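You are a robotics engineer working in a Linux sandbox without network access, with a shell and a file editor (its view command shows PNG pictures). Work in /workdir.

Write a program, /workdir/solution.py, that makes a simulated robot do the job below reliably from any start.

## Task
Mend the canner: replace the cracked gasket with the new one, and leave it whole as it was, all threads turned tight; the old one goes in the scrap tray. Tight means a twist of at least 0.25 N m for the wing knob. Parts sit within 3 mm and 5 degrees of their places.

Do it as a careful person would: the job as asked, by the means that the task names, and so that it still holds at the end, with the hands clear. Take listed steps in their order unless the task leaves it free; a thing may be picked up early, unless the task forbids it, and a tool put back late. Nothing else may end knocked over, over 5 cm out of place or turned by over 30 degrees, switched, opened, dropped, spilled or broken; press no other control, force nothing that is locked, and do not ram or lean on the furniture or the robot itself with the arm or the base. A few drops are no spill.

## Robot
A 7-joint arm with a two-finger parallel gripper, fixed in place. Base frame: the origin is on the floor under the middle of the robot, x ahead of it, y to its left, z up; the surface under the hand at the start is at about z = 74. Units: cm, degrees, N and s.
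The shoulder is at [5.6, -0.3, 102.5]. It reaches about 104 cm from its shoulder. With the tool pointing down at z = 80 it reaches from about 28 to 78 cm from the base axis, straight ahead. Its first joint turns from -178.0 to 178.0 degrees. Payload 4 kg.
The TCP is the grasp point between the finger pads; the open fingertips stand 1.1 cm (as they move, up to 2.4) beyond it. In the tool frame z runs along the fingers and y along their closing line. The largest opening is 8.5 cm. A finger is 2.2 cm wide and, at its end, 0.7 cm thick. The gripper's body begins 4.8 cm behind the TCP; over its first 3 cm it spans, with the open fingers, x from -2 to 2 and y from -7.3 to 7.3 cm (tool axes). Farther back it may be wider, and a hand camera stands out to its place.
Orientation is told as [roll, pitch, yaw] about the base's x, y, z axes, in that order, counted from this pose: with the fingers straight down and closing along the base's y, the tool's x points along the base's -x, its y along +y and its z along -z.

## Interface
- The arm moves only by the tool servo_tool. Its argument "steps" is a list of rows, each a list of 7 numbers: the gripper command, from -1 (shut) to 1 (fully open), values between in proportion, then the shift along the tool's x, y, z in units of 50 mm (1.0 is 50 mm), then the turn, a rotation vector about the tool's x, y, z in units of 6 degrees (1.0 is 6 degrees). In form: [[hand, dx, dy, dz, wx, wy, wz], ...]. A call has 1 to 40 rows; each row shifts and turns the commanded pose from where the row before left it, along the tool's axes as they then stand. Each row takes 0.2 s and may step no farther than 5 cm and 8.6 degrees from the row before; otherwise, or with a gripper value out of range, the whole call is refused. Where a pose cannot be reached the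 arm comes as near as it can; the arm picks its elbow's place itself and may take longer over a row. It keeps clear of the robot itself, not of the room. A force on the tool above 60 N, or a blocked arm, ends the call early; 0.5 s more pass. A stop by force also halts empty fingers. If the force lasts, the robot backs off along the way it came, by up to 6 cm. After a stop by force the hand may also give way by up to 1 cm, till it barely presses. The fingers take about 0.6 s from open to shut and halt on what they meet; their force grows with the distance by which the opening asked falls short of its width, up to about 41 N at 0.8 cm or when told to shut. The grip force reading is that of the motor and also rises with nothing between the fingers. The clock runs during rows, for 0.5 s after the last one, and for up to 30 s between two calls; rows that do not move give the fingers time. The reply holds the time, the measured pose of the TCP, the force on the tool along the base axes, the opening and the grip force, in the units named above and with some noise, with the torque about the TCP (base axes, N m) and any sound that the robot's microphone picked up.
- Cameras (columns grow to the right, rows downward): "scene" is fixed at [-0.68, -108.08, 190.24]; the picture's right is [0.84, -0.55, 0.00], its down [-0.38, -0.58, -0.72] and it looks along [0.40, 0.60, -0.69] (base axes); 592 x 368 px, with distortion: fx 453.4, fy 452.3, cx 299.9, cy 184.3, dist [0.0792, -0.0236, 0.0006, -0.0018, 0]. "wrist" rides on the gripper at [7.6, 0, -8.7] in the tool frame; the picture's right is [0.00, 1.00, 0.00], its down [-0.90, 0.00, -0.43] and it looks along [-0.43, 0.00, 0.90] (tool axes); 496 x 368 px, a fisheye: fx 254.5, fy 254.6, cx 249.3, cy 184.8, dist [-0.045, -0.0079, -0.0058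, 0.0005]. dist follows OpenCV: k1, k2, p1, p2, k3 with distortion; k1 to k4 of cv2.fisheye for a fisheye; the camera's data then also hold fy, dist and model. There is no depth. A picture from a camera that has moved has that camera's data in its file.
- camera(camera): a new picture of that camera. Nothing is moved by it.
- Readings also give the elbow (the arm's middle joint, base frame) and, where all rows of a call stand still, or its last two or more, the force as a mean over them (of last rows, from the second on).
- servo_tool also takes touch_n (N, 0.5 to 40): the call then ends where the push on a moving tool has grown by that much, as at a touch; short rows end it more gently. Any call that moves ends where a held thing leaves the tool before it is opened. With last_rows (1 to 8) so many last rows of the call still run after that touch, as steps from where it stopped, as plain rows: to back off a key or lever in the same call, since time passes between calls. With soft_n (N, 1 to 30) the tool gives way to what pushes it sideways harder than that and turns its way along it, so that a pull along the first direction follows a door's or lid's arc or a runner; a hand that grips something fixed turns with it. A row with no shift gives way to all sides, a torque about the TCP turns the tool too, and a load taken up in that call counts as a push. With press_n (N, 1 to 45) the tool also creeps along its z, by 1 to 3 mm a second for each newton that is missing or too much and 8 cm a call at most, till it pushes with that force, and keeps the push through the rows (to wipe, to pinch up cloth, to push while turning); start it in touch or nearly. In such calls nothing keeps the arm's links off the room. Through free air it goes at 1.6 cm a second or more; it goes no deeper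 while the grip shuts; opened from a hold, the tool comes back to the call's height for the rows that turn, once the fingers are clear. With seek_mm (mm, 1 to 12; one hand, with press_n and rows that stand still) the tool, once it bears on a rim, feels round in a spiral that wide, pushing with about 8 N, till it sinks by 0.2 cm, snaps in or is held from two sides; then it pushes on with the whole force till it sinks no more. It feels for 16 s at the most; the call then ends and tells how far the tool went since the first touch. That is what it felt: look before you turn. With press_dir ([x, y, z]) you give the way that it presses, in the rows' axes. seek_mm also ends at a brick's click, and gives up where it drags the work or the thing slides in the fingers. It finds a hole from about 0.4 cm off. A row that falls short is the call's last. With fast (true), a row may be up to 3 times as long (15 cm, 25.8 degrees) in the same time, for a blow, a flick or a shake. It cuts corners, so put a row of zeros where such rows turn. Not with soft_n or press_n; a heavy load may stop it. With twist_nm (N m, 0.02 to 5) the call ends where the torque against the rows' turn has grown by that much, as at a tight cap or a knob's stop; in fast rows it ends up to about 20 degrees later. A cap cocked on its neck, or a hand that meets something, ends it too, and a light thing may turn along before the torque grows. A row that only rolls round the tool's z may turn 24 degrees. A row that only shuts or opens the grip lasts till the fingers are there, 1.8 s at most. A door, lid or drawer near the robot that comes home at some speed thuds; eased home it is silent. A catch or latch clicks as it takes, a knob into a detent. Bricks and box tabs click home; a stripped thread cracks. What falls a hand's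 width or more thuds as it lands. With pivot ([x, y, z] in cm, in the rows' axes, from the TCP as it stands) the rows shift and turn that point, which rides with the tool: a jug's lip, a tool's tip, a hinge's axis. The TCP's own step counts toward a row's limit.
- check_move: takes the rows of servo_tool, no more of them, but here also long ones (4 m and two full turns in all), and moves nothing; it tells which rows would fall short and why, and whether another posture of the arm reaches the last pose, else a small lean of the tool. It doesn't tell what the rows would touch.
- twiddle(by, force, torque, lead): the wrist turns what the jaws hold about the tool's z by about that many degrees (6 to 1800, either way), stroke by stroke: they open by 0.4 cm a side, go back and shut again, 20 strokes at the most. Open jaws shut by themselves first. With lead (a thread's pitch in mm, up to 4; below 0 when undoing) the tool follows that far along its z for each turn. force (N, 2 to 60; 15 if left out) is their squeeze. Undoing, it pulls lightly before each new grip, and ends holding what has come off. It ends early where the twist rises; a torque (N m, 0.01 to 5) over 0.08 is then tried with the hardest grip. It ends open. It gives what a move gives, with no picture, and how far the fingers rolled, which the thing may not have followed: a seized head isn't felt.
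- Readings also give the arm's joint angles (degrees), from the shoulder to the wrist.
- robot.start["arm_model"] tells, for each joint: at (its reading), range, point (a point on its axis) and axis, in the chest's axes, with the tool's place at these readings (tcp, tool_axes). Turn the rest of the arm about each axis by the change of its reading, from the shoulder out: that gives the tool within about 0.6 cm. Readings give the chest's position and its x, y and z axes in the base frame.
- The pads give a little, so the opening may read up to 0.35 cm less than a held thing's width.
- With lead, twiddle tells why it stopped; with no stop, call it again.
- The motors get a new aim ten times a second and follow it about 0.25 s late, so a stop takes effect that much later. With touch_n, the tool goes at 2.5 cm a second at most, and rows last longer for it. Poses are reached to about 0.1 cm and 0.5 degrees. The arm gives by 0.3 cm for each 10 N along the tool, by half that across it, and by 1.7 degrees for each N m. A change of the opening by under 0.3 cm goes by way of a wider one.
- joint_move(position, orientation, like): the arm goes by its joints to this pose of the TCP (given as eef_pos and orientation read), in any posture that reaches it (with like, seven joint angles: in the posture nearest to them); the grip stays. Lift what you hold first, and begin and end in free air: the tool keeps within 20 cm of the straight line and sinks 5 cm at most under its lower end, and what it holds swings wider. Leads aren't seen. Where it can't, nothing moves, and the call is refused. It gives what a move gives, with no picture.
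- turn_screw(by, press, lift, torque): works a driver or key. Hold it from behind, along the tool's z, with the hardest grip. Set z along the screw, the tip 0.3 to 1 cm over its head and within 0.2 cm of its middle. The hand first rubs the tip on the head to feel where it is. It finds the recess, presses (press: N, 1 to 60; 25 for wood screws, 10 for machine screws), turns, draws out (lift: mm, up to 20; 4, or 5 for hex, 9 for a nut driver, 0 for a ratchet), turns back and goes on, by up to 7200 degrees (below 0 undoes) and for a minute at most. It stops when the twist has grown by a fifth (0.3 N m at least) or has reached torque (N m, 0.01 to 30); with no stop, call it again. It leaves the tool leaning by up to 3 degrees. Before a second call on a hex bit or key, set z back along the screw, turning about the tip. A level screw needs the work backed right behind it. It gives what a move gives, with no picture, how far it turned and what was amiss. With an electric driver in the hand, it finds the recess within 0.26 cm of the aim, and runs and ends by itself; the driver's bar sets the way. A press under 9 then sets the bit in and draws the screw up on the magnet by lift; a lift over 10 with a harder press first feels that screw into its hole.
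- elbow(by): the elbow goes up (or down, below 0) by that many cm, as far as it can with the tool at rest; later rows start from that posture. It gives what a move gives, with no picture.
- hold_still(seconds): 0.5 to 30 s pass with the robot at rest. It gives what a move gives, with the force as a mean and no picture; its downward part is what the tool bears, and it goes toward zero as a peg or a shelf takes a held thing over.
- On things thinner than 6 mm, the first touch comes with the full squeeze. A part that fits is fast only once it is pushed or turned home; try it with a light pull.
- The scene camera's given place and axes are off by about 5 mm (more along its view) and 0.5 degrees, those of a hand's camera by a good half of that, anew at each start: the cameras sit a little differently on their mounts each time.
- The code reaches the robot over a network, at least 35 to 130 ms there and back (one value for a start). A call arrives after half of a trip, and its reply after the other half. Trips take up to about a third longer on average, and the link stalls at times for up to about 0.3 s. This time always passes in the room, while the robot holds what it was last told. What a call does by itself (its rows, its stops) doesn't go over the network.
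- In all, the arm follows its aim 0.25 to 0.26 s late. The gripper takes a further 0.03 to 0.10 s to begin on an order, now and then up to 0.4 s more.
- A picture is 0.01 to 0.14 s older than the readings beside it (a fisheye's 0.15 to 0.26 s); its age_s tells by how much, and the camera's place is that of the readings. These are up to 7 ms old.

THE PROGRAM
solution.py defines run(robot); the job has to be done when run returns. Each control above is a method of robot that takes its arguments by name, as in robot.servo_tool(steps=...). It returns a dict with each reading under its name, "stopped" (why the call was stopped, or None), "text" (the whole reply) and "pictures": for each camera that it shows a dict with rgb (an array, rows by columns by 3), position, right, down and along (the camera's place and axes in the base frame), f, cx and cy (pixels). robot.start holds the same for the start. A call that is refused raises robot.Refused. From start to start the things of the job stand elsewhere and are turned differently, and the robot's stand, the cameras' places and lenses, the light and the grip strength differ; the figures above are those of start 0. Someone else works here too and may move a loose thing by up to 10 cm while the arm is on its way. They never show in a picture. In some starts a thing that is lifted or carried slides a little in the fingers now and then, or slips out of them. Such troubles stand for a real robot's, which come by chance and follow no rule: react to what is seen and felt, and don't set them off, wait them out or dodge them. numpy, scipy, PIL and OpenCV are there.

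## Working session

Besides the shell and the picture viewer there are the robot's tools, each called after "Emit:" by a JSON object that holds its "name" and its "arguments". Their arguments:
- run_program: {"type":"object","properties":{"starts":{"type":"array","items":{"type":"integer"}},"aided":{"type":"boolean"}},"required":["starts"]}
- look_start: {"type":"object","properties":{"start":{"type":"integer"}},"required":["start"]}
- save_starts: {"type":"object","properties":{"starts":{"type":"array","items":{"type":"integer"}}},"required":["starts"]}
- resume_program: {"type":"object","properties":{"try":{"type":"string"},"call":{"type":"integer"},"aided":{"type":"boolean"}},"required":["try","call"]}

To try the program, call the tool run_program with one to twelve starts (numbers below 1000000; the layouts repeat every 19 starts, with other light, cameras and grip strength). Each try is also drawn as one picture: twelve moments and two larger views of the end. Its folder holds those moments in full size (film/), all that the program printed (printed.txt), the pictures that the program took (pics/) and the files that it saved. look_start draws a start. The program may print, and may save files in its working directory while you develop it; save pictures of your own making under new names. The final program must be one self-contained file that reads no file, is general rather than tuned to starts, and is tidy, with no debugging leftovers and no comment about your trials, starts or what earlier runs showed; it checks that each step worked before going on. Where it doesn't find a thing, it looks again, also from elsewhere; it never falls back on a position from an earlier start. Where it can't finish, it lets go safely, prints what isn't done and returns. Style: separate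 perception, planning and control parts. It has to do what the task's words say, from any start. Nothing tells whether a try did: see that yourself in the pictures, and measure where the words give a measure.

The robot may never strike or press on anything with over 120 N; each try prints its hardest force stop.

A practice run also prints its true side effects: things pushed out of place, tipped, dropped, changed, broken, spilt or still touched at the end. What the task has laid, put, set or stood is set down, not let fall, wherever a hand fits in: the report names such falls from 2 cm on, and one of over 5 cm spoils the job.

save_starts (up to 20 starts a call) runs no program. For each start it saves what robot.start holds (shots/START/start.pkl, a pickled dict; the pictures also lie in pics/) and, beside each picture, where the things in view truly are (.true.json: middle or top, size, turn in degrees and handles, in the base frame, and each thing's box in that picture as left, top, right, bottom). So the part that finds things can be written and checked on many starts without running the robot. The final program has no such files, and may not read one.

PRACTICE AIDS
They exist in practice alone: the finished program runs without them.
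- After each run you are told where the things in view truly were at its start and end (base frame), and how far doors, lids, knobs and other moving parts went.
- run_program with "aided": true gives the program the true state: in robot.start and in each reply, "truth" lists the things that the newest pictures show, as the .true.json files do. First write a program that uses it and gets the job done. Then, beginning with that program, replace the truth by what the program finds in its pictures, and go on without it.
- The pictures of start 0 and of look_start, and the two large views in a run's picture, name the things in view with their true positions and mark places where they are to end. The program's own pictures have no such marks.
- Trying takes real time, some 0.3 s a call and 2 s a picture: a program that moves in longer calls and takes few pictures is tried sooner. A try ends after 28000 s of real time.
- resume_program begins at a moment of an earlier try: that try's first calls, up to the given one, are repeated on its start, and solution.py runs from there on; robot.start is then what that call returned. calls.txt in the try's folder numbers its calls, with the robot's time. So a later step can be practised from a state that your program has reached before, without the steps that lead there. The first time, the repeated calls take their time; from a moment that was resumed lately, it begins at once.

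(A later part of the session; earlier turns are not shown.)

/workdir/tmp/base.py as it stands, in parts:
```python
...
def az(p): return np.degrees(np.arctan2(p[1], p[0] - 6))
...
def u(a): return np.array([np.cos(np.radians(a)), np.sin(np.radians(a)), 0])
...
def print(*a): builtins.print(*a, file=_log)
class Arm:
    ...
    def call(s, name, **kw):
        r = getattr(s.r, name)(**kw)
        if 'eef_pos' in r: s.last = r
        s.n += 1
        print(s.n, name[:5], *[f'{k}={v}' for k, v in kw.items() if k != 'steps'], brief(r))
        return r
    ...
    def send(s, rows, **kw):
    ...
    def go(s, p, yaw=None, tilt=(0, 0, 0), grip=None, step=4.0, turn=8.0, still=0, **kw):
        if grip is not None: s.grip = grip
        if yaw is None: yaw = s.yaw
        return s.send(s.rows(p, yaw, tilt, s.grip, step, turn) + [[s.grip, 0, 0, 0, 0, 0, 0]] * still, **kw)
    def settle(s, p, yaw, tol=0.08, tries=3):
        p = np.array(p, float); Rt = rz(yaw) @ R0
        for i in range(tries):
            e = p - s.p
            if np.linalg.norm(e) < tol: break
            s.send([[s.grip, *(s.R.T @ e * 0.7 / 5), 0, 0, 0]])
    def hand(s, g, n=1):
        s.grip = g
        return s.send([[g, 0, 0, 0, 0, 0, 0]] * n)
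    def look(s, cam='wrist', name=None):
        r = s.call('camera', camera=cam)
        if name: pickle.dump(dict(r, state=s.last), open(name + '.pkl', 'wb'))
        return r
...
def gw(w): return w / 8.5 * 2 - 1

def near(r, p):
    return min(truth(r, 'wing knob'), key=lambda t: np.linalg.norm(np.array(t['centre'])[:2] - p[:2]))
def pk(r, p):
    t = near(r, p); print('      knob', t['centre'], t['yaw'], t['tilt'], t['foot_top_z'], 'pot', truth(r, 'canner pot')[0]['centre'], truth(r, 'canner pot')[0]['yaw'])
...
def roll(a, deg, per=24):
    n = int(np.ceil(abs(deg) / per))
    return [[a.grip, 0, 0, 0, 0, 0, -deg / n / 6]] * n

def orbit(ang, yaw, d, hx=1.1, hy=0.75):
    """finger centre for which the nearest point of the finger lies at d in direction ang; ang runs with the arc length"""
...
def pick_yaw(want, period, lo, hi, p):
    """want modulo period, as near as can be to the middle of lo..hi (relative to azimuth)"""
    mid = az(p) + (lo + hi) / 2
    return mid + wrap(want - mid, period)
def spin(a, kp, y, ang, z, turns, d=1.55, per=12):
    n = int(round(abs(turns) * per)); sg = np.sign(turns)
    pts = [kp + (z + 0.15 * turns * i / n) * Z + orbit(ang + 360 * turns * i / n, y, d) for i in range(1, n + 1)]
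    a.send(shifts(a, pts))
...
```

```bash
cd /workdir; cut -c1-200 runs/013_start3/log.txt; ls runs/013_start3/pics | grep png | tr '\n' ' '
```

```text
1 servo t=292.4 p=[49.49,-8.78,100.04] o=[-0.1,0.3,179.6] F=[-0.4,-0.6,0.8] T=[0.01,-0.02,-0.05] w=8.51 g=0.1
2 servo t=293.8 p=[57.71,1.91,97.95] o=[0.1,-0.3,-180.0] F=[0.7,0.5,0.5] T=[-0.03,0.0,0.0] w=2.96 g=0.0
3 camer camera=wrist 
4 servo t=294.8 p=[57.8,1.98,92.09] o=[0.0,-0.2,-179.9] F=[0.7,0.0,-0.6] T=[-0.02,-0.01,-0.01] w=2.96 g=0.1
5 servo t=295.6 p=[57.73,2.07,92.05] o=[0.0,-0.1,-180.0] F=[0.5,-0.7,-0.1] T=[0.01,0.02,-0.01] w=2.96 g=0.0
6 servo t=297.0 p=[57.66,2.03,90.0] o=[0.0,-0.2,-179.9] F=[-0.4,-1.1,1.0] T=[0.05,-0.02,-0.01] w=2.96 g=0.1
7 servo t=298.1 p=[57.78,1.91,90.31] o=[-0.2,0.1,179.9] F=[0.6,-0.6,4.7] mF=[0.03,0.44,3.05] T=[0.11,-0.08,-0.06] w=0.92 g=31.7
8 camer camera=wrist 
       cracked gasket [57.7, -8.8, 88.3] -38.0 0 [87.7, 89.0]
9 servo t=300.0 p=[57.8,2.03,91.05] o=[-0.2,-0.1,-179.9] F=[0.1,-0.6,-0.8] mF=[-0.37,-0.06,-0.86] T=[0.12,0.02,0.0] w=0.92 g=31.5
       cracked gasket [57.8, -8.7, 89.1] -38.0 0 [88.4, 89.7]
10 servo t=302.1 p=[57.95,2.07,98.16] o=[-0.2,-0.2,-179.9] F=[0.8,0.2,-0.9] mF=[-0.05,-0.16,-0.46] T=[0.1,0.04,-0.01] w=0.92 g=31.8
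11 camer camera=wrist 
       cracked gasket [58.0, -8.7, 96.2] -38.0 0 [95.6, 96.8]
12 camer camera=scene 
       cracked gasket [58.0, -8.7, 96.2] -38.0 0 [95.6, 96.8]
13 servo t=306.5 p=[39.58,-41.19,97.89] o=[0.2,0.0,-179.9] F=[0.2,0.2,-1.5] mF=[-0.16,-0.2,-0.57] T=[0.11,0.0,-0.01] w=0.92 g=32.2
14 camer camera=wrist 
       cracked gasket [39.6, -51.9, 96.0] -38.0 0 [95.3, 96.6]
15 servo t=308.7 p=[39.72,-40.96,79.27] o=[0.1,0.0,-179.9] F=[0.1,0.0,-0.7] T=[0.15,0.01,-0.01] w=0.92 g=31.2
16 camer camera=wrist 
       cracked gasket [39.7, -51.7, 77.3] -37.0 0 [76.6, 77.9]
17 servo touch_n=3 stopped=stopped in row 9: the force on the tool changed by as much as was aske t=311.2 p=[39.71,-41.23,76.97] o=[0.1,-0.1,-179.9] F=[-0.4,0.6,0.4] T=[0.13,0.04,0.01] w=0.86 g=31.4
       cracked gasket [39.8, -52.0, 75.0] -37.0 0 [74.4, 75.6]
18 servo t=312.2 p=[39.71,-41.23,76.97] o=[0.1,-0.1,-179.9] F=[1.2,0.2,-0.7] mF=[0.27,0.07,-0.55] T=[0.03,0.0,0.02] w=2.25 g=0.0
19 servo t=313.7 p=[39.83,-40.95,90.22] o=[0.1,-0.1,-179.9] F=[-0.1,-0.7,-0.9] T=[0.0,-0.04,0.01] w=2.25 g=0.1
20 camer camera=wrist 
       cracked gasket [39.8, -51.9, 75.0] -37.0 0 [74.4, 75.6]
21 servo t=315.3 p=[39.68,-41.1,102.45] o=[0.1,-0.1,-179.9] F=[0.4,-0.6,-0.3] T=[0.04,-0.01,0.0] w=2.25 g=0.0
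22 servo t=319.6 p=[38.98,27.89,102.13] o=[-0.1,0.1,-179.9] F=[-0.5,-1.1,0.2] T=[0.03,-0.04,0.02] w=3.04 g=0.1
23 servo t=321.0 p=[39.01,27.89,86.69] o=[-0.1,0.0,-179.9] F=[-0.8,-0.1,0.2] T=[0.01,-0.01,0.0] w=3.04 g=0.0
24 camer camera=wrist 
25 servo t=322.1 p=[38.98,28.05,79.03] o=[-0.1,0.0,-179.9] F=[0.6,0.2,1.2] T=[-0.02,0.02,-0.01] w=3.04 g=0.1
26 servo t=322.8 p=[38.95,27.84,78.59] o=[-0.2,0.1,-179.9] F=[-1.2,-0.1,-0.2] T=[-0.04,-0.01,-0.02] w=3.04 g=0.1
27 servo t=323.6 p=[38.82,27.83,78.34] o=[-0.1,0.1,-179.9] F=[-0.4,-0.1,-0.7] T=[-0.02,0.01,0.0] w=3.04 g=0.1
28 servo t=324.4 p=[38.84,27.81,78.49] o=[-0.2,0.1,-179.9] F=[-0.5,0.8,-0.1] T=[0.04,-0.01,0.01] w=3.04 g=0.0
29 servo t=325.8 p=[38.9,27.97,76.76] o=[-0.2,0.1,-179.9] F=[0.5,-0.7,0.1] T=[0.03,0.03,0.02] w=3.04 g=0.0
30 servo t=326.9 p=[38.9,27.99,76.78] o=[-0.2,0.1,-180.0] F=[0.5,0.3,-0.7] mF=[-0.19,-0.16,0.3] T=[-0.1,0.08,-0.04] w=0.89 g=31.6
31 camer camera=wrist 
       gasket [38.9, 17.2, 74.6] -97.0 0 [74.0, 75.2]
32 servo t=329.4 p=[39.03,27.92,80.24] o=[-0.3,0.1,-179.9] F=[-0.3,1.2,-0.8] mF=[0.23,0.08,-0.99] T=[0.12,0.02,0.0] w=0.89 g=31.8
33 camer camera=wrist 
       gasket [39.0, 17.2, 78.0] -97.0 0 [77.4, 78.7]
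34 servo t=331.4 p=[38.73,27.93,97.1] o=[-0.2,0.0,-179.9] F=[0.4,-0.2,-0.8] T=[0.09,0.01,-0.01] w=0.89 g=32.1
35 servo t=334.1 p=[57.77,2.32,97.03] o=[-0.3,0.0,-179.9] F=[0.3,0.5,-1.0] T=[0.07,0.0,0.0] w=0.89 g=32.2
36 servo t=335.5 p=[57.84,2.29,94.07] o=[-0.2,0.0,-179.9] F=[0.3,-0.2,0.0] T=[0.1,0.02,0.03] w=0.89 g=31.8
37 servo t=336.3 p=[57.86,2.11,94.07] o=[-0.2,0.0,-179.9] F=[0.1,0.2,-1.4] T=[0.12,0.01,0.02] w=0.89 g=31.8
38 servo t=337.0 p=[57.7,2.12,94.04] o=[-0.2,0.0,-179.9] F=[0.1,0.3,-1.5] T=[0.11,0.0,0.01] w=0.89 g=31.5
39 camer camera=wrist 
       gasket [57.7, -8.6, 91.8] -97.0 0 [91.1, 92.5]
40 camer camera=scene 
41 servo t=338.8 p=[57.86,2.32,91.13] o=[-0.2,0.0,-179.9] F=[0.4,0.0,-1.1] T=[0.11,-0.01,-0.01] w=0.89 g=31.3
42 servo t=339.5 p=[57.79,2.1,91.09] o=[-0.2,0.0,-179.9] F=[-0.3,0.2,-0.2] T=[0.06,0.0,0.0] w=0.89 g=31.9
43 servo t=340.3 p=[57.69,2.08,91.03] o=[-0.2,0.0,-179.9] F=[0.7,0.0,-0.6] T=[0.1,0.0,-0.01] w=0.89 g=32.1
44 camer camera=wrist 
       gasket [57.7, -8.7, 88.8] -97.0 0 [88.1, 89.5]
45 servo touch_n=3 stopped=stopped in row 5: the force on the tool changed by as much as was aske t=341.9 p=[57.79,2.19,90.41] o=[-0.1,0.1,-180.0] F=[0.2,-1.1,-0.5] T=[0.09,-0.06,-0.02] w=0.89 g=31.3
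       gasket [57.8, -8.6, 88.2] -97.0 0 [87.5, 88.8]
46 hold_ seconds=0.5 t=343.0 p=[57.78,2.21,90.41] o=[-0.1,0.1,-180.0] F=[-0.1,-1.0,0.1] mF=[-0.16,-0.34,-0.43] T=[0.05,-0.06,-0.05] w=0.89 g=31.5
47 servo t=344.0 p=[57.75,2.19,90.4] o=[-0.2,0.1,-179.9] F=[-0.2,-0.6,-1.2] mF=[-0.17,0.23,-0.17] T=[-0.03,0.02,-0.01] w=2.52 g=0.1
       gasket [57.7, -8.6, 88.1] -97.0 0 [87.5, 88.7]
48 servo t=345.0 p=[57.87,2.09,95.93] o=[-0.2,0.1,-180.0] F=[-0.7,-0.1,-0.3] T=[0.0,0.01,0.02] w=2.52 g=0.1
49 camer camera=wrist 
       gasket [57.7, -8.6, 88.1] -97.0 0 [87.5, 88.7]
50 servo t=346.6 p=[57.68,-8.52,103.92] o=[-0.1,-0.1,-179.7] F=[-0.9,0.5,0.2] T=[0.0,-0.01,-0.02] w=8.5 g=0.1
51 camer camera=wrist 
    canner pot [58.6, -7.5, 82.3] -38.0 0 [28.8, 26.6, 16.6] [74.0, 90.6]
    gasket [57.7, -8.6, 88.1] -97.0 0 [22.6, 22.6, 1.2] [87.5, 88.7]
    canner lid [62.9, 33.2, 78.2] -38.0 0 [26.2, 26.7, 8.5] [74.0, 82.5]
    wing knob [34.0, -6.6, 75.4] 173.0 0 [5.0, 2.4, 2.8] [74.0, 76.8]
    wing knob [33.0, -16.1, 75.4] 90.0 0 [5.0, 2.4, 2.8] [74.0, 76.8]
    wing knob [33.0, -25.9, 75.4] 88.0 0 [5.0, 2.4, 2.8] [74.0, 76.8]
    cracked gasket [39.8, -51.9, 75.0] -37.0 0 [22.6, 22.6, 1.2] [74.4, 75.6]
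    canner scrap None -97.0 None [26.2, 26.2] None
52 servo t=349.5 p=[62.07,32.0,104.12] o=[0.3,-0.2,141.9] F=[-0.1,-0.3,-0.2] T=[-0.01,0.03,-0.01] w=5.06 g=0.0
53 servo t=350.9 p=[61.71,32.06,89.94] o=[0.0,0.0,142.1] F=[-0.2,-0.5,0.8] T=[0.0,-0.01,0.03] w=5.06 g=0.1
54 camer camera=wrist 
55 servo t=351.9 p=[61.71,31.87,82.84] o=[0.0,0.0,142.1] F=[0.6,0.0,0.8] T=[-0.01,-0.01,-0.02] w=5.06 g=0.2
56 servo t=352.7 p=[61.94,32.01,82.89] o=[0.1,-0.1,142.1] F=[-0.5,-0.7,-0.5] T=[-0.01,-0.01,0.0] w=5.06 g=0.2
57 servo t=353.4 p=[61.93,32.01,83.0] o=[0.0,-0.1,142.1] F=[0.5,-0.2,-0.1] T=[-0.04,-0.03,0.01] w=5.06 g=0.1
58 servo t=354.8 p=[61.84,31.85,81.04] o=[0.0,-0.1,142.1] F=[1.4,0.1,-0.4] T=[0.04,0.01,-0.01] w=5.06 g=0.0
59 servo t=356.0 p=[61.83,31.92,81.12] o=[0.0,-0.1,142.2] F=[1.6,0.8,1.0] mF=[1.0,0.74,0.24] T=[-0.22,0.23,0.08] w=2.19 g=31.9
60 camer camera=wrist 
       canner lid [62.8, 33.1, 78.2] -38.0 0 [74.0, 82.5]
61 servo t=357.4 p=[61.9,31.98,84.99] o=[0.1,-0.1,142.1] F=[0.9,0.1,-7.2] T=[-0.03,0.0,0.01] w=2.19 g=31.4
62 servo t=359.2 p=[61.81,32.01,100.77] o=[0.2,-0.1,142.1] F=[-0.9,-0.2,-7.4] T=[0.01,0.05,0.0] w=2.19 g=31.7
63 servo t=363.1 p=[57.47,-8.68,100.91] o=[0.0,-0.1,142.1] F=[0.2,0.7,-7.2] T=[-0.03,0.01,0.01] w=2.19 g=31.7
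64 servo t=364.5 p=[57.48,-8.58,98.49] o=[0.1,-0.1,142.1] F=[0.7,0.2,-6.4] T=[0.01,0.02,-0.01] w=2.19 g=31.7
65 servo t=365.3 p=[57.73,-8.7,98.47] o=[0.1,-0.1,142.2] F=[-0.2,0.0,-7.1] T=[0.04,-0.03,-0.02] w=2.19 g=31.8
66 camer camera=wrist 
       canner lid [58.7, -7.6, 95.6] -38.0 0 [91.4, 99.9]
67 camer camera=scene 
68 servo touch_n=5 stopped=stopped in row 17: the force on the tool changed by as much as was ask t=369.3 p=[57.69,-8.64,95.8] o=[0.0,-0.1,142.1] F=[-0.6,0.8,-6.2] T=[0.07,0.07,-0.05] w=2.19 g=31.7
69 hold_ seconds=0.5 t=370.4 p=[57.68,-8.64,95.82] o=[0.1,-0.1,142.1] F=[0.2,0.1,-6.2] mF=[-0.64,0.09,-6.0] T=[-0.01,-0.03,0.03] w=2.19 g=31.8
70 camer camera=wrist 
       canner lid [58.7, -7.5, 93.0] -38.0 0 [88.7, 97.2]
71 servo t=371.4 p=[57.7,-8.63,95.84] o=[0.0,0.0,142.1] F=[-0.1,-0.7,-1.0] mF=[-0.22,-0.06,-1.1] T=[0.01,0.0,0.03] w=5.04 g=0.0
72 servo t=372.8 p=[57.68,-8.72,103.85] o=[0.0,0.0,142.1] F=[0.3,0.0,0.1] T=[0.03,0.0,0.01] w=5.04 g=0.1
73 camer camera=wrist 
    canner pot [58.6, -7.5, 82.3] -38.0 0 [28.8, 26.6, 16.6] [74.0, 90.6]
    gasket [57.7, -8.6, 88.1] -97.0 0 [22.6, 22.6, 1.2] [87.5, 88.7]
    canner lid [58.7, -7.5, 92.9] -38.0 0 [26.2, 26.7, 8.5] [88.7, 97.2]
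    wing knob [34.0, -6.6, 75.4] 173.0 0 [5.0, 2.4, 2.8] [74.0, 76.8]
    wing knob [33.0, -16.1, 75.4] 90.0 0 [5.0, 2.4, 2.8] [74.0, 76.8]
    wing knob [33.0, -25.9, 75.4] 88.0 0 [5.0, 2.4, 2.8] [74.0, 76.8]
    cracked gasket [39.8, -51.9, 75.0] -37.0 0 [22.6, 22.6, 1.2] [74.4, 75.6]
    canner scrap None -97.0 None [26.2, 26.2] None
248_wrist.png 251_wrist.png 256_wrist.png 260_wrist.png 261_scene.png 263_wrist.png 265_wrist.png 269_wrist.png 274_wrist.png 281_wrist.png 283_wrist.png 290_wrist.png 291_scene.png 295_wrist.png 300_wrist.png 302_wrist.png 305_wrist.png 312_wrist.png 318_wrist.png 319_scene.png 322_wrist.png 325_wrist.png 
```

```bash
cd /workdir; cp tmp/base.py solution.py; cat >> solution.py <<'E'
def knob_on(a, kp, ky, st, off, tag, seek=False, finish=True):
    y = pick_yaw(ky, 180, 150, 330, kp)
    a.go(kp + 104 * Z, y, grip=gw(3.8)); a.go(kp + 81 * Z); a.settle(kp + 81 * Z, y); a.look(name=tag + 'a')
    a.go(kp + 76.75 * Z, step=1); a.settle(kp + 76.75 * Z, y, tries=1); a.hand(-1); pk(a.last, kp)
    a.go(kp + 81 * Z, step=1.5); r = a.look(name=tag + 'b'); pk(r, kp)
    a.go(kp + 102 * Z)
    y = az(st) + 330
    a.go(st + 102 * Z, y); a.go(st + 96 * Z); a.settle(st + 96 * Z, y); r = a.look(name=tag + 'c'); pk(r, st)
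    t = st + off
    a.go(t + 94 * Z, step=0.7); a.settle(t + 94 * Z, y); pk(a.look(name=tag + 'd'), st)
    a.go(t + 92.6 * Z, step=0.15, touch_n=2.5); pk(a.last, st)
    a.call('hold_still', seconds=0.5)
    if seek:
        a.send([[-1, 0, 0, 0, 0, 0, 0]] * 2, press_n=8, seek_mm=5); pk(a.last, st); print(a.last['text'])
    for i in range(5):
        a.send(roll(a, -60, 15), press_n=4); pk(a.last, st)
    a.go(a.cp + 0.5 * Z, step=0.2, still=2); pk(a.last, st)
    held = a.last['mean force'][2] < -3
    a.go(a.cp - 0.45 * Z, step=0.2)
    return held
def run(robot):
    a = Arm(robot); a.grip = gw(5)
    c = np.array([57.7, -8.7, 0])
    S = [c + 13.4 * u(-38 + k) for k in (210, 90, 330)]
    K = [(np.array([34.0, -6.6, 0]), 173), (np.array([33.0, -16.1, 0]), 90), (np.array([33.0, -25.9, 0]), 88)]
    for i, (kp, ky), st, off, seek in zip(range(3), K[::-1], S, ([0, 0, 0], [0.2, 0, 0], [0, 0.35, 0]), (False, False, False)):
        if i == 2: ky = 173 + 90
        held = knob_on(a, kp, ky, st, np.array(off), f't{i}', seek)
        print('HELD', held)
        if not held:
            a.send([[-1, 0, 0, 0, 0, 0, 0]] * 2, press_n=8, seek_mm=5); pk(a.last, st); print(a.last['text'])
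            return
        a.hand(gw(3.6)); pk(a.last, st)
        a.go(st + 96.5 * Z); k = near(a.look(name=f't{i}e'), st); a.grip = -1
        y = az(st) + 100; a.send(roll(a, y - a.yaw))
        ang = k['yaw'] - 110; z = 93.9 + k['foot_top_z'][0] - 89.6
        a.go(st + 96.5 * Z + orbit(ang, y, 1.55))
        a.go(st + z * Z + orbit(ang, y, 1.55), step=1)
        for j in range(4):
            spin(a, st, y, ang, z - 0.15 * j, -1); pk(a.last, st)
        a.go(a.cp + 2.5 * Z)
        for j in range(4):
            k = near(a.last, st); y = pick_yaw(k['yaw'], 180, 170, 350, st)
            a.go(st + 96.5 * Z, grip=gw(3.8)); a.send(roll(a, y - a.yaw)); a.settle(st + 96.5 * Z, y); a.look(name=f't{i}f{j}')
            a.go(st + (k['centre'][2] + 1.25) * Z, step=1); a.hand(-1)
            a.send(roll(a, -160, 8), twist_nm=0.42); pk(a.last, st); done = a.last['stopped']
            if done: print(a.last['text'][:300])
            a.call('hold_still', seconds=0.5); pk(a.last, st)
            a.hand(gw(3.8)); a.go(st + 96.5 * Z); pk(a.last, st)
            if done: break
        a.go(st + 104 * Z)
E
tail -2 runs/013_start3/calls.txt
```

```text
280 372.8 s servo_tool
281 372.9 s camera
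```

Emit:
{"name": "resume_program", "arguments": {"try": "013_start3", "call": 281, "aided": true}}

```text
start 3: the program ran to its end; ended at 666 s after 194 calls; force stops 1, the hardest at 63 N; side effects: canner lid is still touched; picture: runs/014_start3/film.png
truly, at the start (base frame, cm): canner pot middle [73.6, -0.1, 82.3], turned -38.0 degrees; gasket middle [38.9, 17.0, 74.6], turned -97.0 degrees; canner lid middle [73.6, -0.1, 92.9], turned -38.0 degrees; wing knob middle [81.0, 9.2, 91.0], turned -38.0 degrees; wing knob middle [59.4, 0.7, 91.0], turned -38.0 degrees; wing knob middle [77.6, -13.8, 91.0], turned -38.0 degrees; cracked gasket middle [72.7, -1.3, 88.1], turned -38.0 degrees; canner scrap top [39.6, -51.9, 74.4], turned -97.0 degrees
truly, at the end (base frame, cm): canner pot middle [59.6, -6.8, 82.3], turned -57.0 degrees; gasket middle [58.5, -7.6, 88.1], turned -116.0 degrees; canner lid middle [59.7, -6.8, 93.1], turned -56.0 degrees; wing knob middle [30.3, -6.1, 75.4], turned 173.0 degrees; wing knob middle [69.6, -0.3, 91.5], turned -132.0 degrees; wing knob middle [46.4, -1.7, 90.9], turned -42.0 degrees; cracked gasket middle [39.8, -51.9, 75.0], turned -37.0 degrees; canner scrap top [39.6, -51.8, 74.4], turned -97.0 degrees; leaflet middle [68.9, -56.7, 87.3], turned -89.0 degrees; scrap tray middle [39.6, -51.8, 75.1], turned -97.0 degrees
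```

```bash
cd /workdir; cut -c1-180 runs/014_start3/log.txt | sed 's/stopped=stopped in//; s/the force on the tool changed by as much as was aske/TOUCH/' | head -125
```

```text
1 servo t=376.7 p=[33.2,-25.81,104.02] o=[0.4,0.0,-91.8] F=[0.4,-1.3,0.5] T=[0.04,0.02,-0.02] w=3.85 g=0.1
2 servo t=378.6 p=[32.94,-25.88,81.02] o=[0.0,-0.1,-92.0] F=[0.1,-0.1,-0.1] T=[-0.01,0.03,-0.01] w=3.85 g=0.0
3 camer camera=wrist 
4 servo t=380.2 p=[32.98,-25.95,76.91] o=[0.1,-0.1,-92.0] F=[0.0,-0.3,0.8] T=[-0.01,0.01,-0.03] w=3.85 g=0.0
5 servo t=381.0 p=[32.96,-25.96,76.91] o=[0.1,-0.1,-92.0] F=[1.0,0.0,0.6] T=[-0.03,0.0,0.01] w=3.85 g=0.1
6 servo t=382.0 p=[32.96,-25.97,76.91] o=[0.1,-0.1,-92.0] F=[-0.2,-0.1,-0.6] mF=[-0.05,-0.02,0.1] T=[0.0,-0.03,-0.02] w=2.37 g=32.3
      knob [33.0, -25.9, 75.4] 88.0 0 [74.0, 76.8] pot [58.6, -7.5, 82.3] -38.0
7 servo t=383.2 p=[33.0,-25.88,81.37] o=[0.1,-0.1,-92.0] F=[-0.9,-0.3,0.2] T=[-0.02,0.02,0.0] w=2.37 g=32.0
8 camer camera=wrist 
      knob [33.0, -25.8, 79.9] 88.0 0 [78.5, 81.3] pot [58.6, -7.5, 82.3] -38.0
9 servo t=385.0 p=[32.93,-25.94,102.36] o=[0.2,-0.1,-92.0] F=[0.0,0.9,-0.4] T=[-0.01,0.03,0.01] w=2.37 g=31.7
10 servo t=387.0 p=[44.42,-6.92,102.32] o=[0.0,0.1,-39.8] F=[0.1,-1.0,-0.3] T=[0.0,0.01,0.02] w=2.37 g=31.8
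11 servo t=387.9 p=[44.35,-6.69,96.2] o=[0.1,0.1,-39.9] F=[0.1,0.1,-0.5] T=[0.02,0.01,0.04] w=2.37 g=31.6
12 servo t=388.7 p=[44.43,-6.89,96.11] o=[0.1,0.1,-39.9] F=[0.6,-0.6,-0.9] T=[-0.02,-0.02,0.01] w=2.37 g=31.9
13 servo t=389.5 p=[44.5,-6.83,96.07] o=[0.1,0.1,-39.9] F=[0.1,0.7,0.8] T=[0.01,0.0,-0.01] w=2.37 g=32.2
14 servo t=390.3 p=[44.5,-6.84,95.98] o=[0.1,0.1,-39.9] F=[0.5,-0.2,0.1] T=[0.02,0.0,0.05] w=2.37 g=31.8
15 camer camera=wrist 
      knob [44.4, -6.8, 94.5] 140.0 0 [93.1, 95.9] pot [58.6, -7.5, 82.3] -38.0
16 servo t=391.5 p=[44.45,-6.85,94.2] o=[0.1,0.2,-39.9] F=[-0.1,-0.1,0.1] T=[-0.02,0.0,-0.03] w=2.37 g=31.6
17 servo t=392.3 p=[44.44,-6.82,94.1] o=[0.1,0.1,-39.9] F=[-0.6,0.4,-0.6] T=[0.0,0.05,0.01] w=2.37 g=31.4
18 servo t=393.1 p=[44.45,-6.83,94.01] o=[0.1,0.1,-39.9] F=[0.2,0.1,-0.1] T=[0.02,0.01,0.0] w=2.37 g=31.4
19 camer camera=wrist 
      knob [44.4, -6.8, 92.5] 140.0 0 [91.1, 93.9] pot [58.6, -7.5, 82.3] -38.0
20 servo touch_n=2.5  row 4: TOUCH t=394.6 p=[44.38,-6.81,93.44] o=[0.1,0.1,-39.9] F=[1.3,0.3,-1.0] T=[-0.04,0.01,0
      knob [44.4, -6.8, 91.9] 139.0 0 [90.5, 93.3] pot [58.6, -7.5, 82.3] -38.0
21 hold_ seconds=0.5 t=395.6 p=[44.38,-6.81,93.44] o=[0.1,0.1,-39.9] F=[0.1,-0.3,-0.5] mF=[-0.05,0.01,0.5] T=[0.01,-0.01,0.03] w=2.37 g=31.7
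22 servo press_n=4 t=397.8 p=[44.35,-6.81,93.41] o=[0.0,-0.1,-100.1] F=[-0.7,0.5,2.2] T=[0.01,0.0,-0.04] w=2.37 g=31.7
      knob [44.4, -6.8, 91.9] 79.0 0 [90.5, 93.3] pot [58.6, -7.5, 82.3] -38.0
23 servo press_n=4 t=399.9 p=[44.33,-6.79,93.37] o=[0.1,0.0,-160.0] F=[-0.8,-0.2,5.7] T=[0.0,0.04,0.01] w=2.37 g=31.5
      knob [44.4, -6.8, 91.9] 19.0 0 [90.5, 93.3] pot [58.6, -7.5, 82.3] -38.0
24 servo press_n=4 t=402.0 p=[44.34,-6.77,93.34] o=[0.0,-0.1,139.8] F=[-2.4,1.4,4.2] T=[0.0,0.07,0.02] w=2.37 g=32.3
      knob [44.4, -6.8, 91.8] -41.0 0 [90.4, 93.2] pot [58.6, -7.5, 82.3] -38.0
25 servo press_n=4 t=404.2 p=[44.37,-6.76,93.32] o=[0.0,-0.1,80.1] F=[-0.7,1.1,1.6] T=[0.01,0.04,-0.01] w=2.37 g=31.6
      knob [44.4, -6.8, 91.8] -101.0 0 [90.4, 93.2] pot [58.6, -7.5, 82.3] -38.0
26 servo press_n=4 t=406.3 p=[44.39,-6.79,93.3] o=[0.0,-0.1,19.6] F=[-1.0,-0.6,4.0] T=[0.02,0.06,0.02] w=2.37 g=32.0
      knob [44.4, -6.8, 91.8] -161.0 0 [90.4, 93.2] pot [58.6, -7.5, 82.3] -38.0
27 servo t=407.9 p=[44.39,-6.79,93.31] o=[0.0,-0.1,19.8] F=[2.1,-0.3,-11.0] mF=[1.69,-0.13,-10.83] T=[-0.01,-0.02,-0.03] w=2.37 g=31.5
      knob [44.4, -6.8, 91.8] -161.0 0 [90.4, 93.2] pot [58.6, -7.5, 82.3] -38.0
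28 servo t=409.0 p=[44.39,-6.79,93.3] o=[0.0,-0.1,19.8] F=[-0.5,0.5,-0.9] T=[-0.02,0.04,-0.01] w=2.37 g=32.2
HELD True
29 servo t=410.0 p=[44.47,-6.8,93.24] o=[0.0,-0.1,19.8] F=[-0.2,1.0,0.2] mF=[-0.48,-0.21,0.03] T=[-0.01,-0.01,0.0] w=3.59 g=0.1
      knob [44.4, -6.8, 91.8] -161.0 0 [90.4, 93.2] pot [58.6, -7.5, 82.3] -38.0
30 servo t=410.8 p=[44.43,-6.94,96.63] o=[-0.1,-0.2,19.8] F=[0.3,0.5,0.6] T=[0.0,0.0,0.0] w=3.59 g=0.1
31 camer camera=wrist 
32 servo t=412.3 p=[44.33,-6.86,96.48] o=[0.0,0.0,90.5] F=[0.0,0.3,0.3] T=[-0.01,0.01,-0.01] w=0.0 g=26.3
33 servo t=413.1 p=[44.27,-4.2,96.29] o=[0.0,0.1,90.2] F=[0.2,0.2,0.1] T=[-0.01,0.01,0.02] w=0.0 g=25.6
34 servo t=414.1 p=[44.42,-4.23,94.55] o=[0.0,0.0,90.2] F=[-0.1,-0.8,-0.3] T=[0.03,0.02,0.0] w=0.0 g=26.3
35 servo t=417.0 p=[44.47,-3.99,94.41] o=[0.0,-0.1,90.3] F=[-0.6,2.4,0.1] T=[0.02,0.03,0.03] w=0.0 g=26.1
      knob [44.4, -6.8, 91.6] -127.0 0 [90.2, 93.1] pot [58.6, -7.5, 82.3] -38.0
36 servo t=420.0 p=[44.39,-4.02,94.42] o=[0.1,0.0,90.3] F=[-0.9,1.2,1.6] T=[-0.02,0.02,0.01] w=0.0 g=25.8
      knob [44.4, -6.8, 91.5] -126.0 0 [90.1, 92.9] pot [58.6, -7.5, 82.3] -38.0
37 servo t=423.7 p=[44.4,-4.06,94.45] o=[-0.2,-0.1,90.3] F=[2.0,2.9,1.9] T=[0.02,-0.04,0.04] w=0.0 g=25.8
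      knob [44.4, -6.8, 91.3] -125.0 0 [89.9, 92.8] pot [58.6, -7.5, 82.3] -38.0
38 servo t=426.7 p=[44.49,-4.14,94.24] o=[0.1,-0.1,90.3] F=[-2.2,1.0,1.3] T=[0.05,-0.03,0.0] w=0.0 g=25.7
      knob [44.4, -6.8, 91.2] -129.0 0 [89.8, 92.6] pot [58.6, -7.5, 82.3] -38.0
39 servo t=428.2 p=[44.6,-4.17,96.56] o=[0.0,0.0,90.2] F=[0.3,0.6,0.1] T=[0.01,0.0,-0.01] w=0.0 g=25.6
40 servo t=429.5 p=[44.52,-7.0,96.57] o=[0.0,0.0,90.2] F=[-0.2,-0.5,-0.5] T=[-0.01,0.02,0.01] w=3.79 g=0.0
41 servo t=432.1 p=[44.31,-6.86,96.46] o=[0.2,0.1,-129.4] F=[-0.6,0.2,0.1] T=[0.01,-0.01,0.01] w=3.79 g=0.0
42 servo t=432.9 p=[44.47,-6.85,96.53] o=[0.2,0.0,-129.6] F=[-0.5,0.7,-0.1] T=[-0.03,0.02,-0.01] w=3.79 g=0.0
43 camer camera=wrist 
44 servo t=434.5 p=[44.48,-6.73,92.22] o=[0.1,0.0,-129.6] F=[0.1,-0.5,0.9] T=[-0.04,0.04,0.01] w=3.79 g=0.0
45 servo t=435.5 p=[44.44,-6.71,92.23] o=[0.1,0.0,-129.6] F=[1.3,-1.1,-0.8] mF=[-0.33,-0.15,0.4] T=[0.04,0.02,0.02] w=2.39 g=31.4
46 servo twist_nm=0.42 t=440.1 p=[44.33,-6.89,92.18] o=[0.0,0.1,70.4] F=[0.2,-2.1,-0.2] T=[0.03,0.0,0.02] w=2.39 g=31.8
      knob [44.4, -6.8, 91.1] 70.0 0 [89.7, 92.5] pot [58.6, -7.5, 82.3] -38.0
47 hold_ seconds=0.5 t=441.1 p=[44.33,-6.88,92.18] o=[0.0,0.1,70.4] F=[-2.1,-2.2,-0.5] mF=[-1.87,-2.13,-0.16] T=[-0.04,-0.06,-0.01] w=2.39 g=31.6
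      knob [44.4, -6.8, 91.1] 70.0 0 [89.7, 92.5] pot [58.6, -7.5, 82.3] -38.0
48 servo t=442.1 p=[44.48,-6.77,92.37] o=[0.0,0.1,70.4] F=[-1.3,-0.2,-0.4] mF=[-0.27,-0.52,-1.23] T=[0.03,0.02,0.01] w=3.8 g=0.1
49 servo t=443.1 p=[44.3,-6.75,96.45] o=[-0.1,0.1,70.4] F=[0.1,0.7,0.0] T=[0.02,0.0,0.0] w=3.8 g=0.0
      knob [44.4, -6.8, 91.1] 70.0 0 [89.7, 92.5] pot [58.6, -7.5, 82.3] -38.0
50 servo t=443.9 p=[44.31,-6.76,96.41] o=[0.0,0.1,70.4] F=[-0.8,-0.1,-0.5] mF=[0.33,0.04,-0.14] T=[-0.02,-0.03,-0.02] w=3.8 g=0.0
51 servo t=447.1 p=[44.39,-6.91,96.45] o=[0.0,0.2,-109.3] F=[0.4,-0.2,0.0] T=[-0.04,-0.04,0.01] w=3.8 g=0.1
52 servo t=447.9 p=[44.57,-6.86,96.49] o=[0.0,0.1,-109.6] F=[1.1,0.1,0.0] T=[0.01,0.03,0.01] w=3.8 g=0.0
53 servo t=448.6 p=[44.45,-6.76,96.48] o=[0.0,0.1,-109.6] F=[0.0,-0.4,-0.4] T=[-0.04,-0.01,0.02] w=3.8 g=0.1
54 servo t=449.4 p=[44.46,-6.76,96.48] o=[-0.1,0.1,-109.6] F=[0.8,-0.2,0.8] T=[-0.01,0.0,0.01] w=3.8 g=0.1
55 camer camera=wrist 
56 servo t=451.1 p=[44.36,-6.89,92.17] o=[-0.1,0.1,-109.6] F=[-0.6,-0.4,0.3] T=[-0.04,-0.03,0.0] w=3.8 g=0.1
57 servo t=452.4 p=[44.33,-6.88,92.2] o=[-0.1,0.1,-109.6] F=[-2.1,0.1,0.8] mF=[-0.31,0.33,0.15] T=[0.0,0.04,-0.03] w=2.4 g=32.3
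58 servo twist_nm=0.42 t=457.0 p=[44.37,-6.72,92.12] o=[0.2,0.0,90.6] F=[-3.3,3.1,-2.8] T=[0.14,-0.09,0.03] w=2.4 g=32.0
      knob [44.4, -6.8, 91.1] -90.0 0 [89.7, 92.5] pot [58.6, -7.5, 82.3] -38.0
59 hold_ seconds=0.5 t=458.1 p=[44.37,-6.73,92.12] o=[0.2,-0.1,90.6] F=[-3.2,3.5,-2.4] mF=[-3.31,3.04,-2.65] T=[0.03,-0.1,0.02] w=2.4 g=31.8
      knob [44.4, -6.8, 91.1] -90.0 0 [89.7, 92.5] pot [58.6, -7.5, 82.3] -38.0
60 servo t=459.5 p=[44.37,-6.73,92.13] o=[0.1,-0.1,90.5] F=[0.1,-0.2,0.9] mF=[-0.48,-0.01,-0.14] T=[0.0,0.02,-0.01] w=3.83 g=0.2
61 servo t=460.4 p=[44.38,-6.88,96.37] o=[0.1,-0.1,90.5] F=[-0.6,0.1,0.3] T=[-0.01,0.01,0.02] w=3.83 g=0.1
      knob [44.4, -6.8, 91.1] -90.0 0 [89.7, 92.5] pot [58.6, -7.5, 82.3] -38.0
62 servo t=461.2 p=[44.39,-6.87,96.32] o=[0.2,-0.1,90.5] F=[0.7,0.5,0.1] mF=[0.19,-0.03,-0.1] T=[-0.01,0.0,-0.02] w=3.83 g=0.1
63 servo t=464.5 p=[44.47,-6.8,96.46] o=[0.1,0.0,-89.4] F=[-1.1,0.0,-0.2] T=[0.03,0.0,0.0] w=3.83 g=0.1
64 camer camera=wrist 
65 servo t=466.1 p=[44.35,-6.81,92.26] o=[0.0,-0.1,-89.7] F=[-0.6,1.0,0.1] T=[-0.02,0.01,-0.01] w=3.83 g=0.1
66 servo t=467.3 p=[44.37,-6.8,92.27] o=[0.0,-0.1,-89.7] F=[0.6,0.2,0.0] mF=[0.73,0.11,0.06] T=[0.02,0.05,0.01] w=2.41 g=32.1
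67 servo twist_nm=0.42 t=471.9 p=[44.36,-6.79,92.24] o=[0.0,-0.2,110.6] F=[-0.8,-1.7,1.5] T=[0.06,0.01,0.06] w=2.41 g=31.6
      knob [44.4, -6.8, 91.0] 110.0 0 [89.6, 92.4] pot [58.6, -7.5, 82.3] -38.0
68 hold_ seconds=0.5 t=472.9 p=[44.36,-6.79,92.24] o=[0.0,-0.2,110.5] F=[1.1,-0.9,0.7] mF=[-0.33,-0.2,0.72] T=[-0.08,0.16,0.01] w=2.41 g=31.9
      knob [44.4, -6.8, 91.0] 110.0 0 [89.6, 92.4] pot [58.6, -7.5, 82.3] -38.0
69 servo t=473.9 p=[44.36,-6.79,92.24] o=[0.0,-0.2,110.5] F=[0.4,0.4,0.4] mF=[-0.02,0.42,-0.16] T=[-0.02,0.0,0.0] w=3.79 g=0.0
70 servo t=474.9 p=[44.56,-6.87,96.41] o=[0.0,-0.1,110.5] F=[-0.2,-0.4,0.7] T=[0.03,0.02,0.03] w=3.79 g=0.0
      knob [44.4, -6.8, 91.0] 110.0 0 [89.6, 92.4] pot [58.6, -7.5, 82.3] -38.0
71 servo t=475.7 p=[44.59,-6.85,96.35] o=[0.1,-0.2,110.5] F=[0.3,0.7,-0.7] mF=[0.1,0.08,0.08] T=[0.02,-0.01,0.03] w=3.79 g=0.1
72 servo t=479.0 p=[44.42,-6.8,96.37] o=[-0.2,0.0,-69.4] F=[0.2,0.1,-0.4] T=[0.04,-0.01,-0.01] w=3.79 g=0.0
73 servo t=479.8 p=[44.43,-6.81,96.48] o=[-0.3,-0.1,-69.6] F=[-0.2,-0.2,0.2] T=[0.0,0.01,0.03] w=3.79 g=0.0
74 camer camera=wrist 
75 servo t=481.4 p=[44.4,-6.83,91.99] o=[-0.3,-0.1,-69.7] F=[-0.4,0.5,-0.1] T=[-0.01,0.0,0.02] w=3.79 g=0.1
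76 servo t=482.4 p=[44.38,-6.83,92.02] o=[-0.3,-0.1,-69.7] F=[-1.1,-0.2,0.6] mF=[-0.45,-0.07,0.25] T=[0.0,0.02,0.01] w=2.38 g=31.6
77 servo twist_nm=0.42 t=488.3 p=[44.41,-6.86,92.0] o=[0.0,0.0,130.5] F=[-4.8,-0.2,-0.5] T=[0.0,-0.09,0.01] w=2.21 g=31.3
      knob [44.4, -6.8, 90.9] -27.0 0 [89.5, 92.3] pot [58.6, -7.5, 82.3] -38.0
78 hold_ seconds=0.5 t=489.4 p=[44.41,-6.86,92.0] o=[-0.1,0.0,130.5] F=[-4.4,0.0,-0.6] mF=[-4.48,-0.05,-1.03] T=[0.04,-0.04,0.06] w=2.21 g=31.4
      knob [44.4, -6.8, 90.9] -27.0 0 [89.5, 92.3] pot [58.6, -7.5, 82.3] -38.0
79 servo t=490.8 p=[44.41,-6.87,92.01] o=[-0.1,0.0,130.5] F=[0.4,-0.5,0.3] mF=[-0.11,-0.11,-0.12] T=[0.01,0.0,0.0] w=3.85 g=0.1
80 servo t=491.8 p=[44.42,-6.75,96.59] o=[-0.2,0.0,130.4] F=[1.8,0.4,0.4] T=[-0.01,0.03,0.01] w=3.85 g=0.1
      knob [44.4, -6.8, 90.9] -27.0 0 [89.5, 92.3] pot [58.6, -7.5, 82.3] -38.0
81 servo t=492.7 p=[44.51,-6.94,103.79] o=[-0.3,0.0,130.5] F=[0.1,-0.3,-0.5] T=[-0.01,0.02,0.01] w=3.85 g=0.1
82 servo t=496.9 p=[33.06,-16.35,103.89] o=[0.0,0.0,-89.3] F=[-0.7,-0.6,-0.4] T=[0.03,0.01,-0.01] w=3.85 g=0.1
83 servo t=498.8 p=[32.96,-16.24,81.03] o=[-0.2,0.0,-89.5] F=[0.1,0.4,-0.5] T=[0.01,-0.02,0.0] w=3.85 g=0.1
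84 servo t=499.6 p=[33.04,-16.17,81.03] o=[-0.1,-0.1,-89.5] F=[0.0,0.9,1.1] T=[-0.03,0.01,-0.01] w=3.85 g=0.1
85 servo t=500.4 p=[33.04,-16.05,80.94] o=[-0.1,-0.1,-89.5] F=[0.1,-0.5,0.8] T=[0.0,0.01,0.01] w=3.85 g=0.1
86 servo t=501.1 p=[33.04,-16.06,80.94] o=[-0.1,-0.1,-89.5] F=[-0.9,0.7,0.6] T=[-0.01,0.02,-0.01] w=3.85 g=0.1
87 camer camera=wrist 
88 servo t=502.9 p=[33.15,-16.1,76.72] o=[-0.1,0.0,-89.5] F=[0.0,0.5,0.3] T=[-0.01,-0.02,0.0] w=3.85 g=0.1
89 servo t=503.7 p=[33.09,-16.23,76.81] o=[-0.1,-0.1,-89.5] F=[0.2,0.2,0.2] T=[0.01,-0.01,-0.03] w=3.85 g=0.1
90 servo t=504.7 p=[33.02,-16.15,76.82] o=[-0.1,-0.1,-89.5] F=[0.2,-0.1,0.1] mF=[-0.15,-0.01,-0.04] T=[-0.01,-0.01,0.0] w=2.41 g=32.1
      knob [33.0, -16.1, 75.4] 90.0 0 [74.0, 76.8] pot [58.6, -7.5, 82.3] -38.0
91 servo t=505.8 p=[33.05,-16.24,81.07] o=[-0.1,-0.1,-89.5] F=[0.1,0.1,0.6] T=[0.0,0.01,0.01] w=2.41 g=31.6
92 camer camera=wrist 
      knob [33.1, -16.2, 79.6] 90.0 0 [78.2, 81.0] pot [58.6, -7.5, 82.3] -38.0
93 servo t=507.7 p=[32.85,-16.04,101.68] o=[-0.1,-0.1,-89.5] F=[0.4,0.4,-0.2] T=[-0.02,0.04,0.0] w=2.41 g=31.6
94 servo t=510.3 p=[65.86,2.29,101.87] o=[-0.3,0.1,-27.8] F=[0.0,0.3,0.4] T=[-0.01,0.01,0.02] w=2.41 g=31.6
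```

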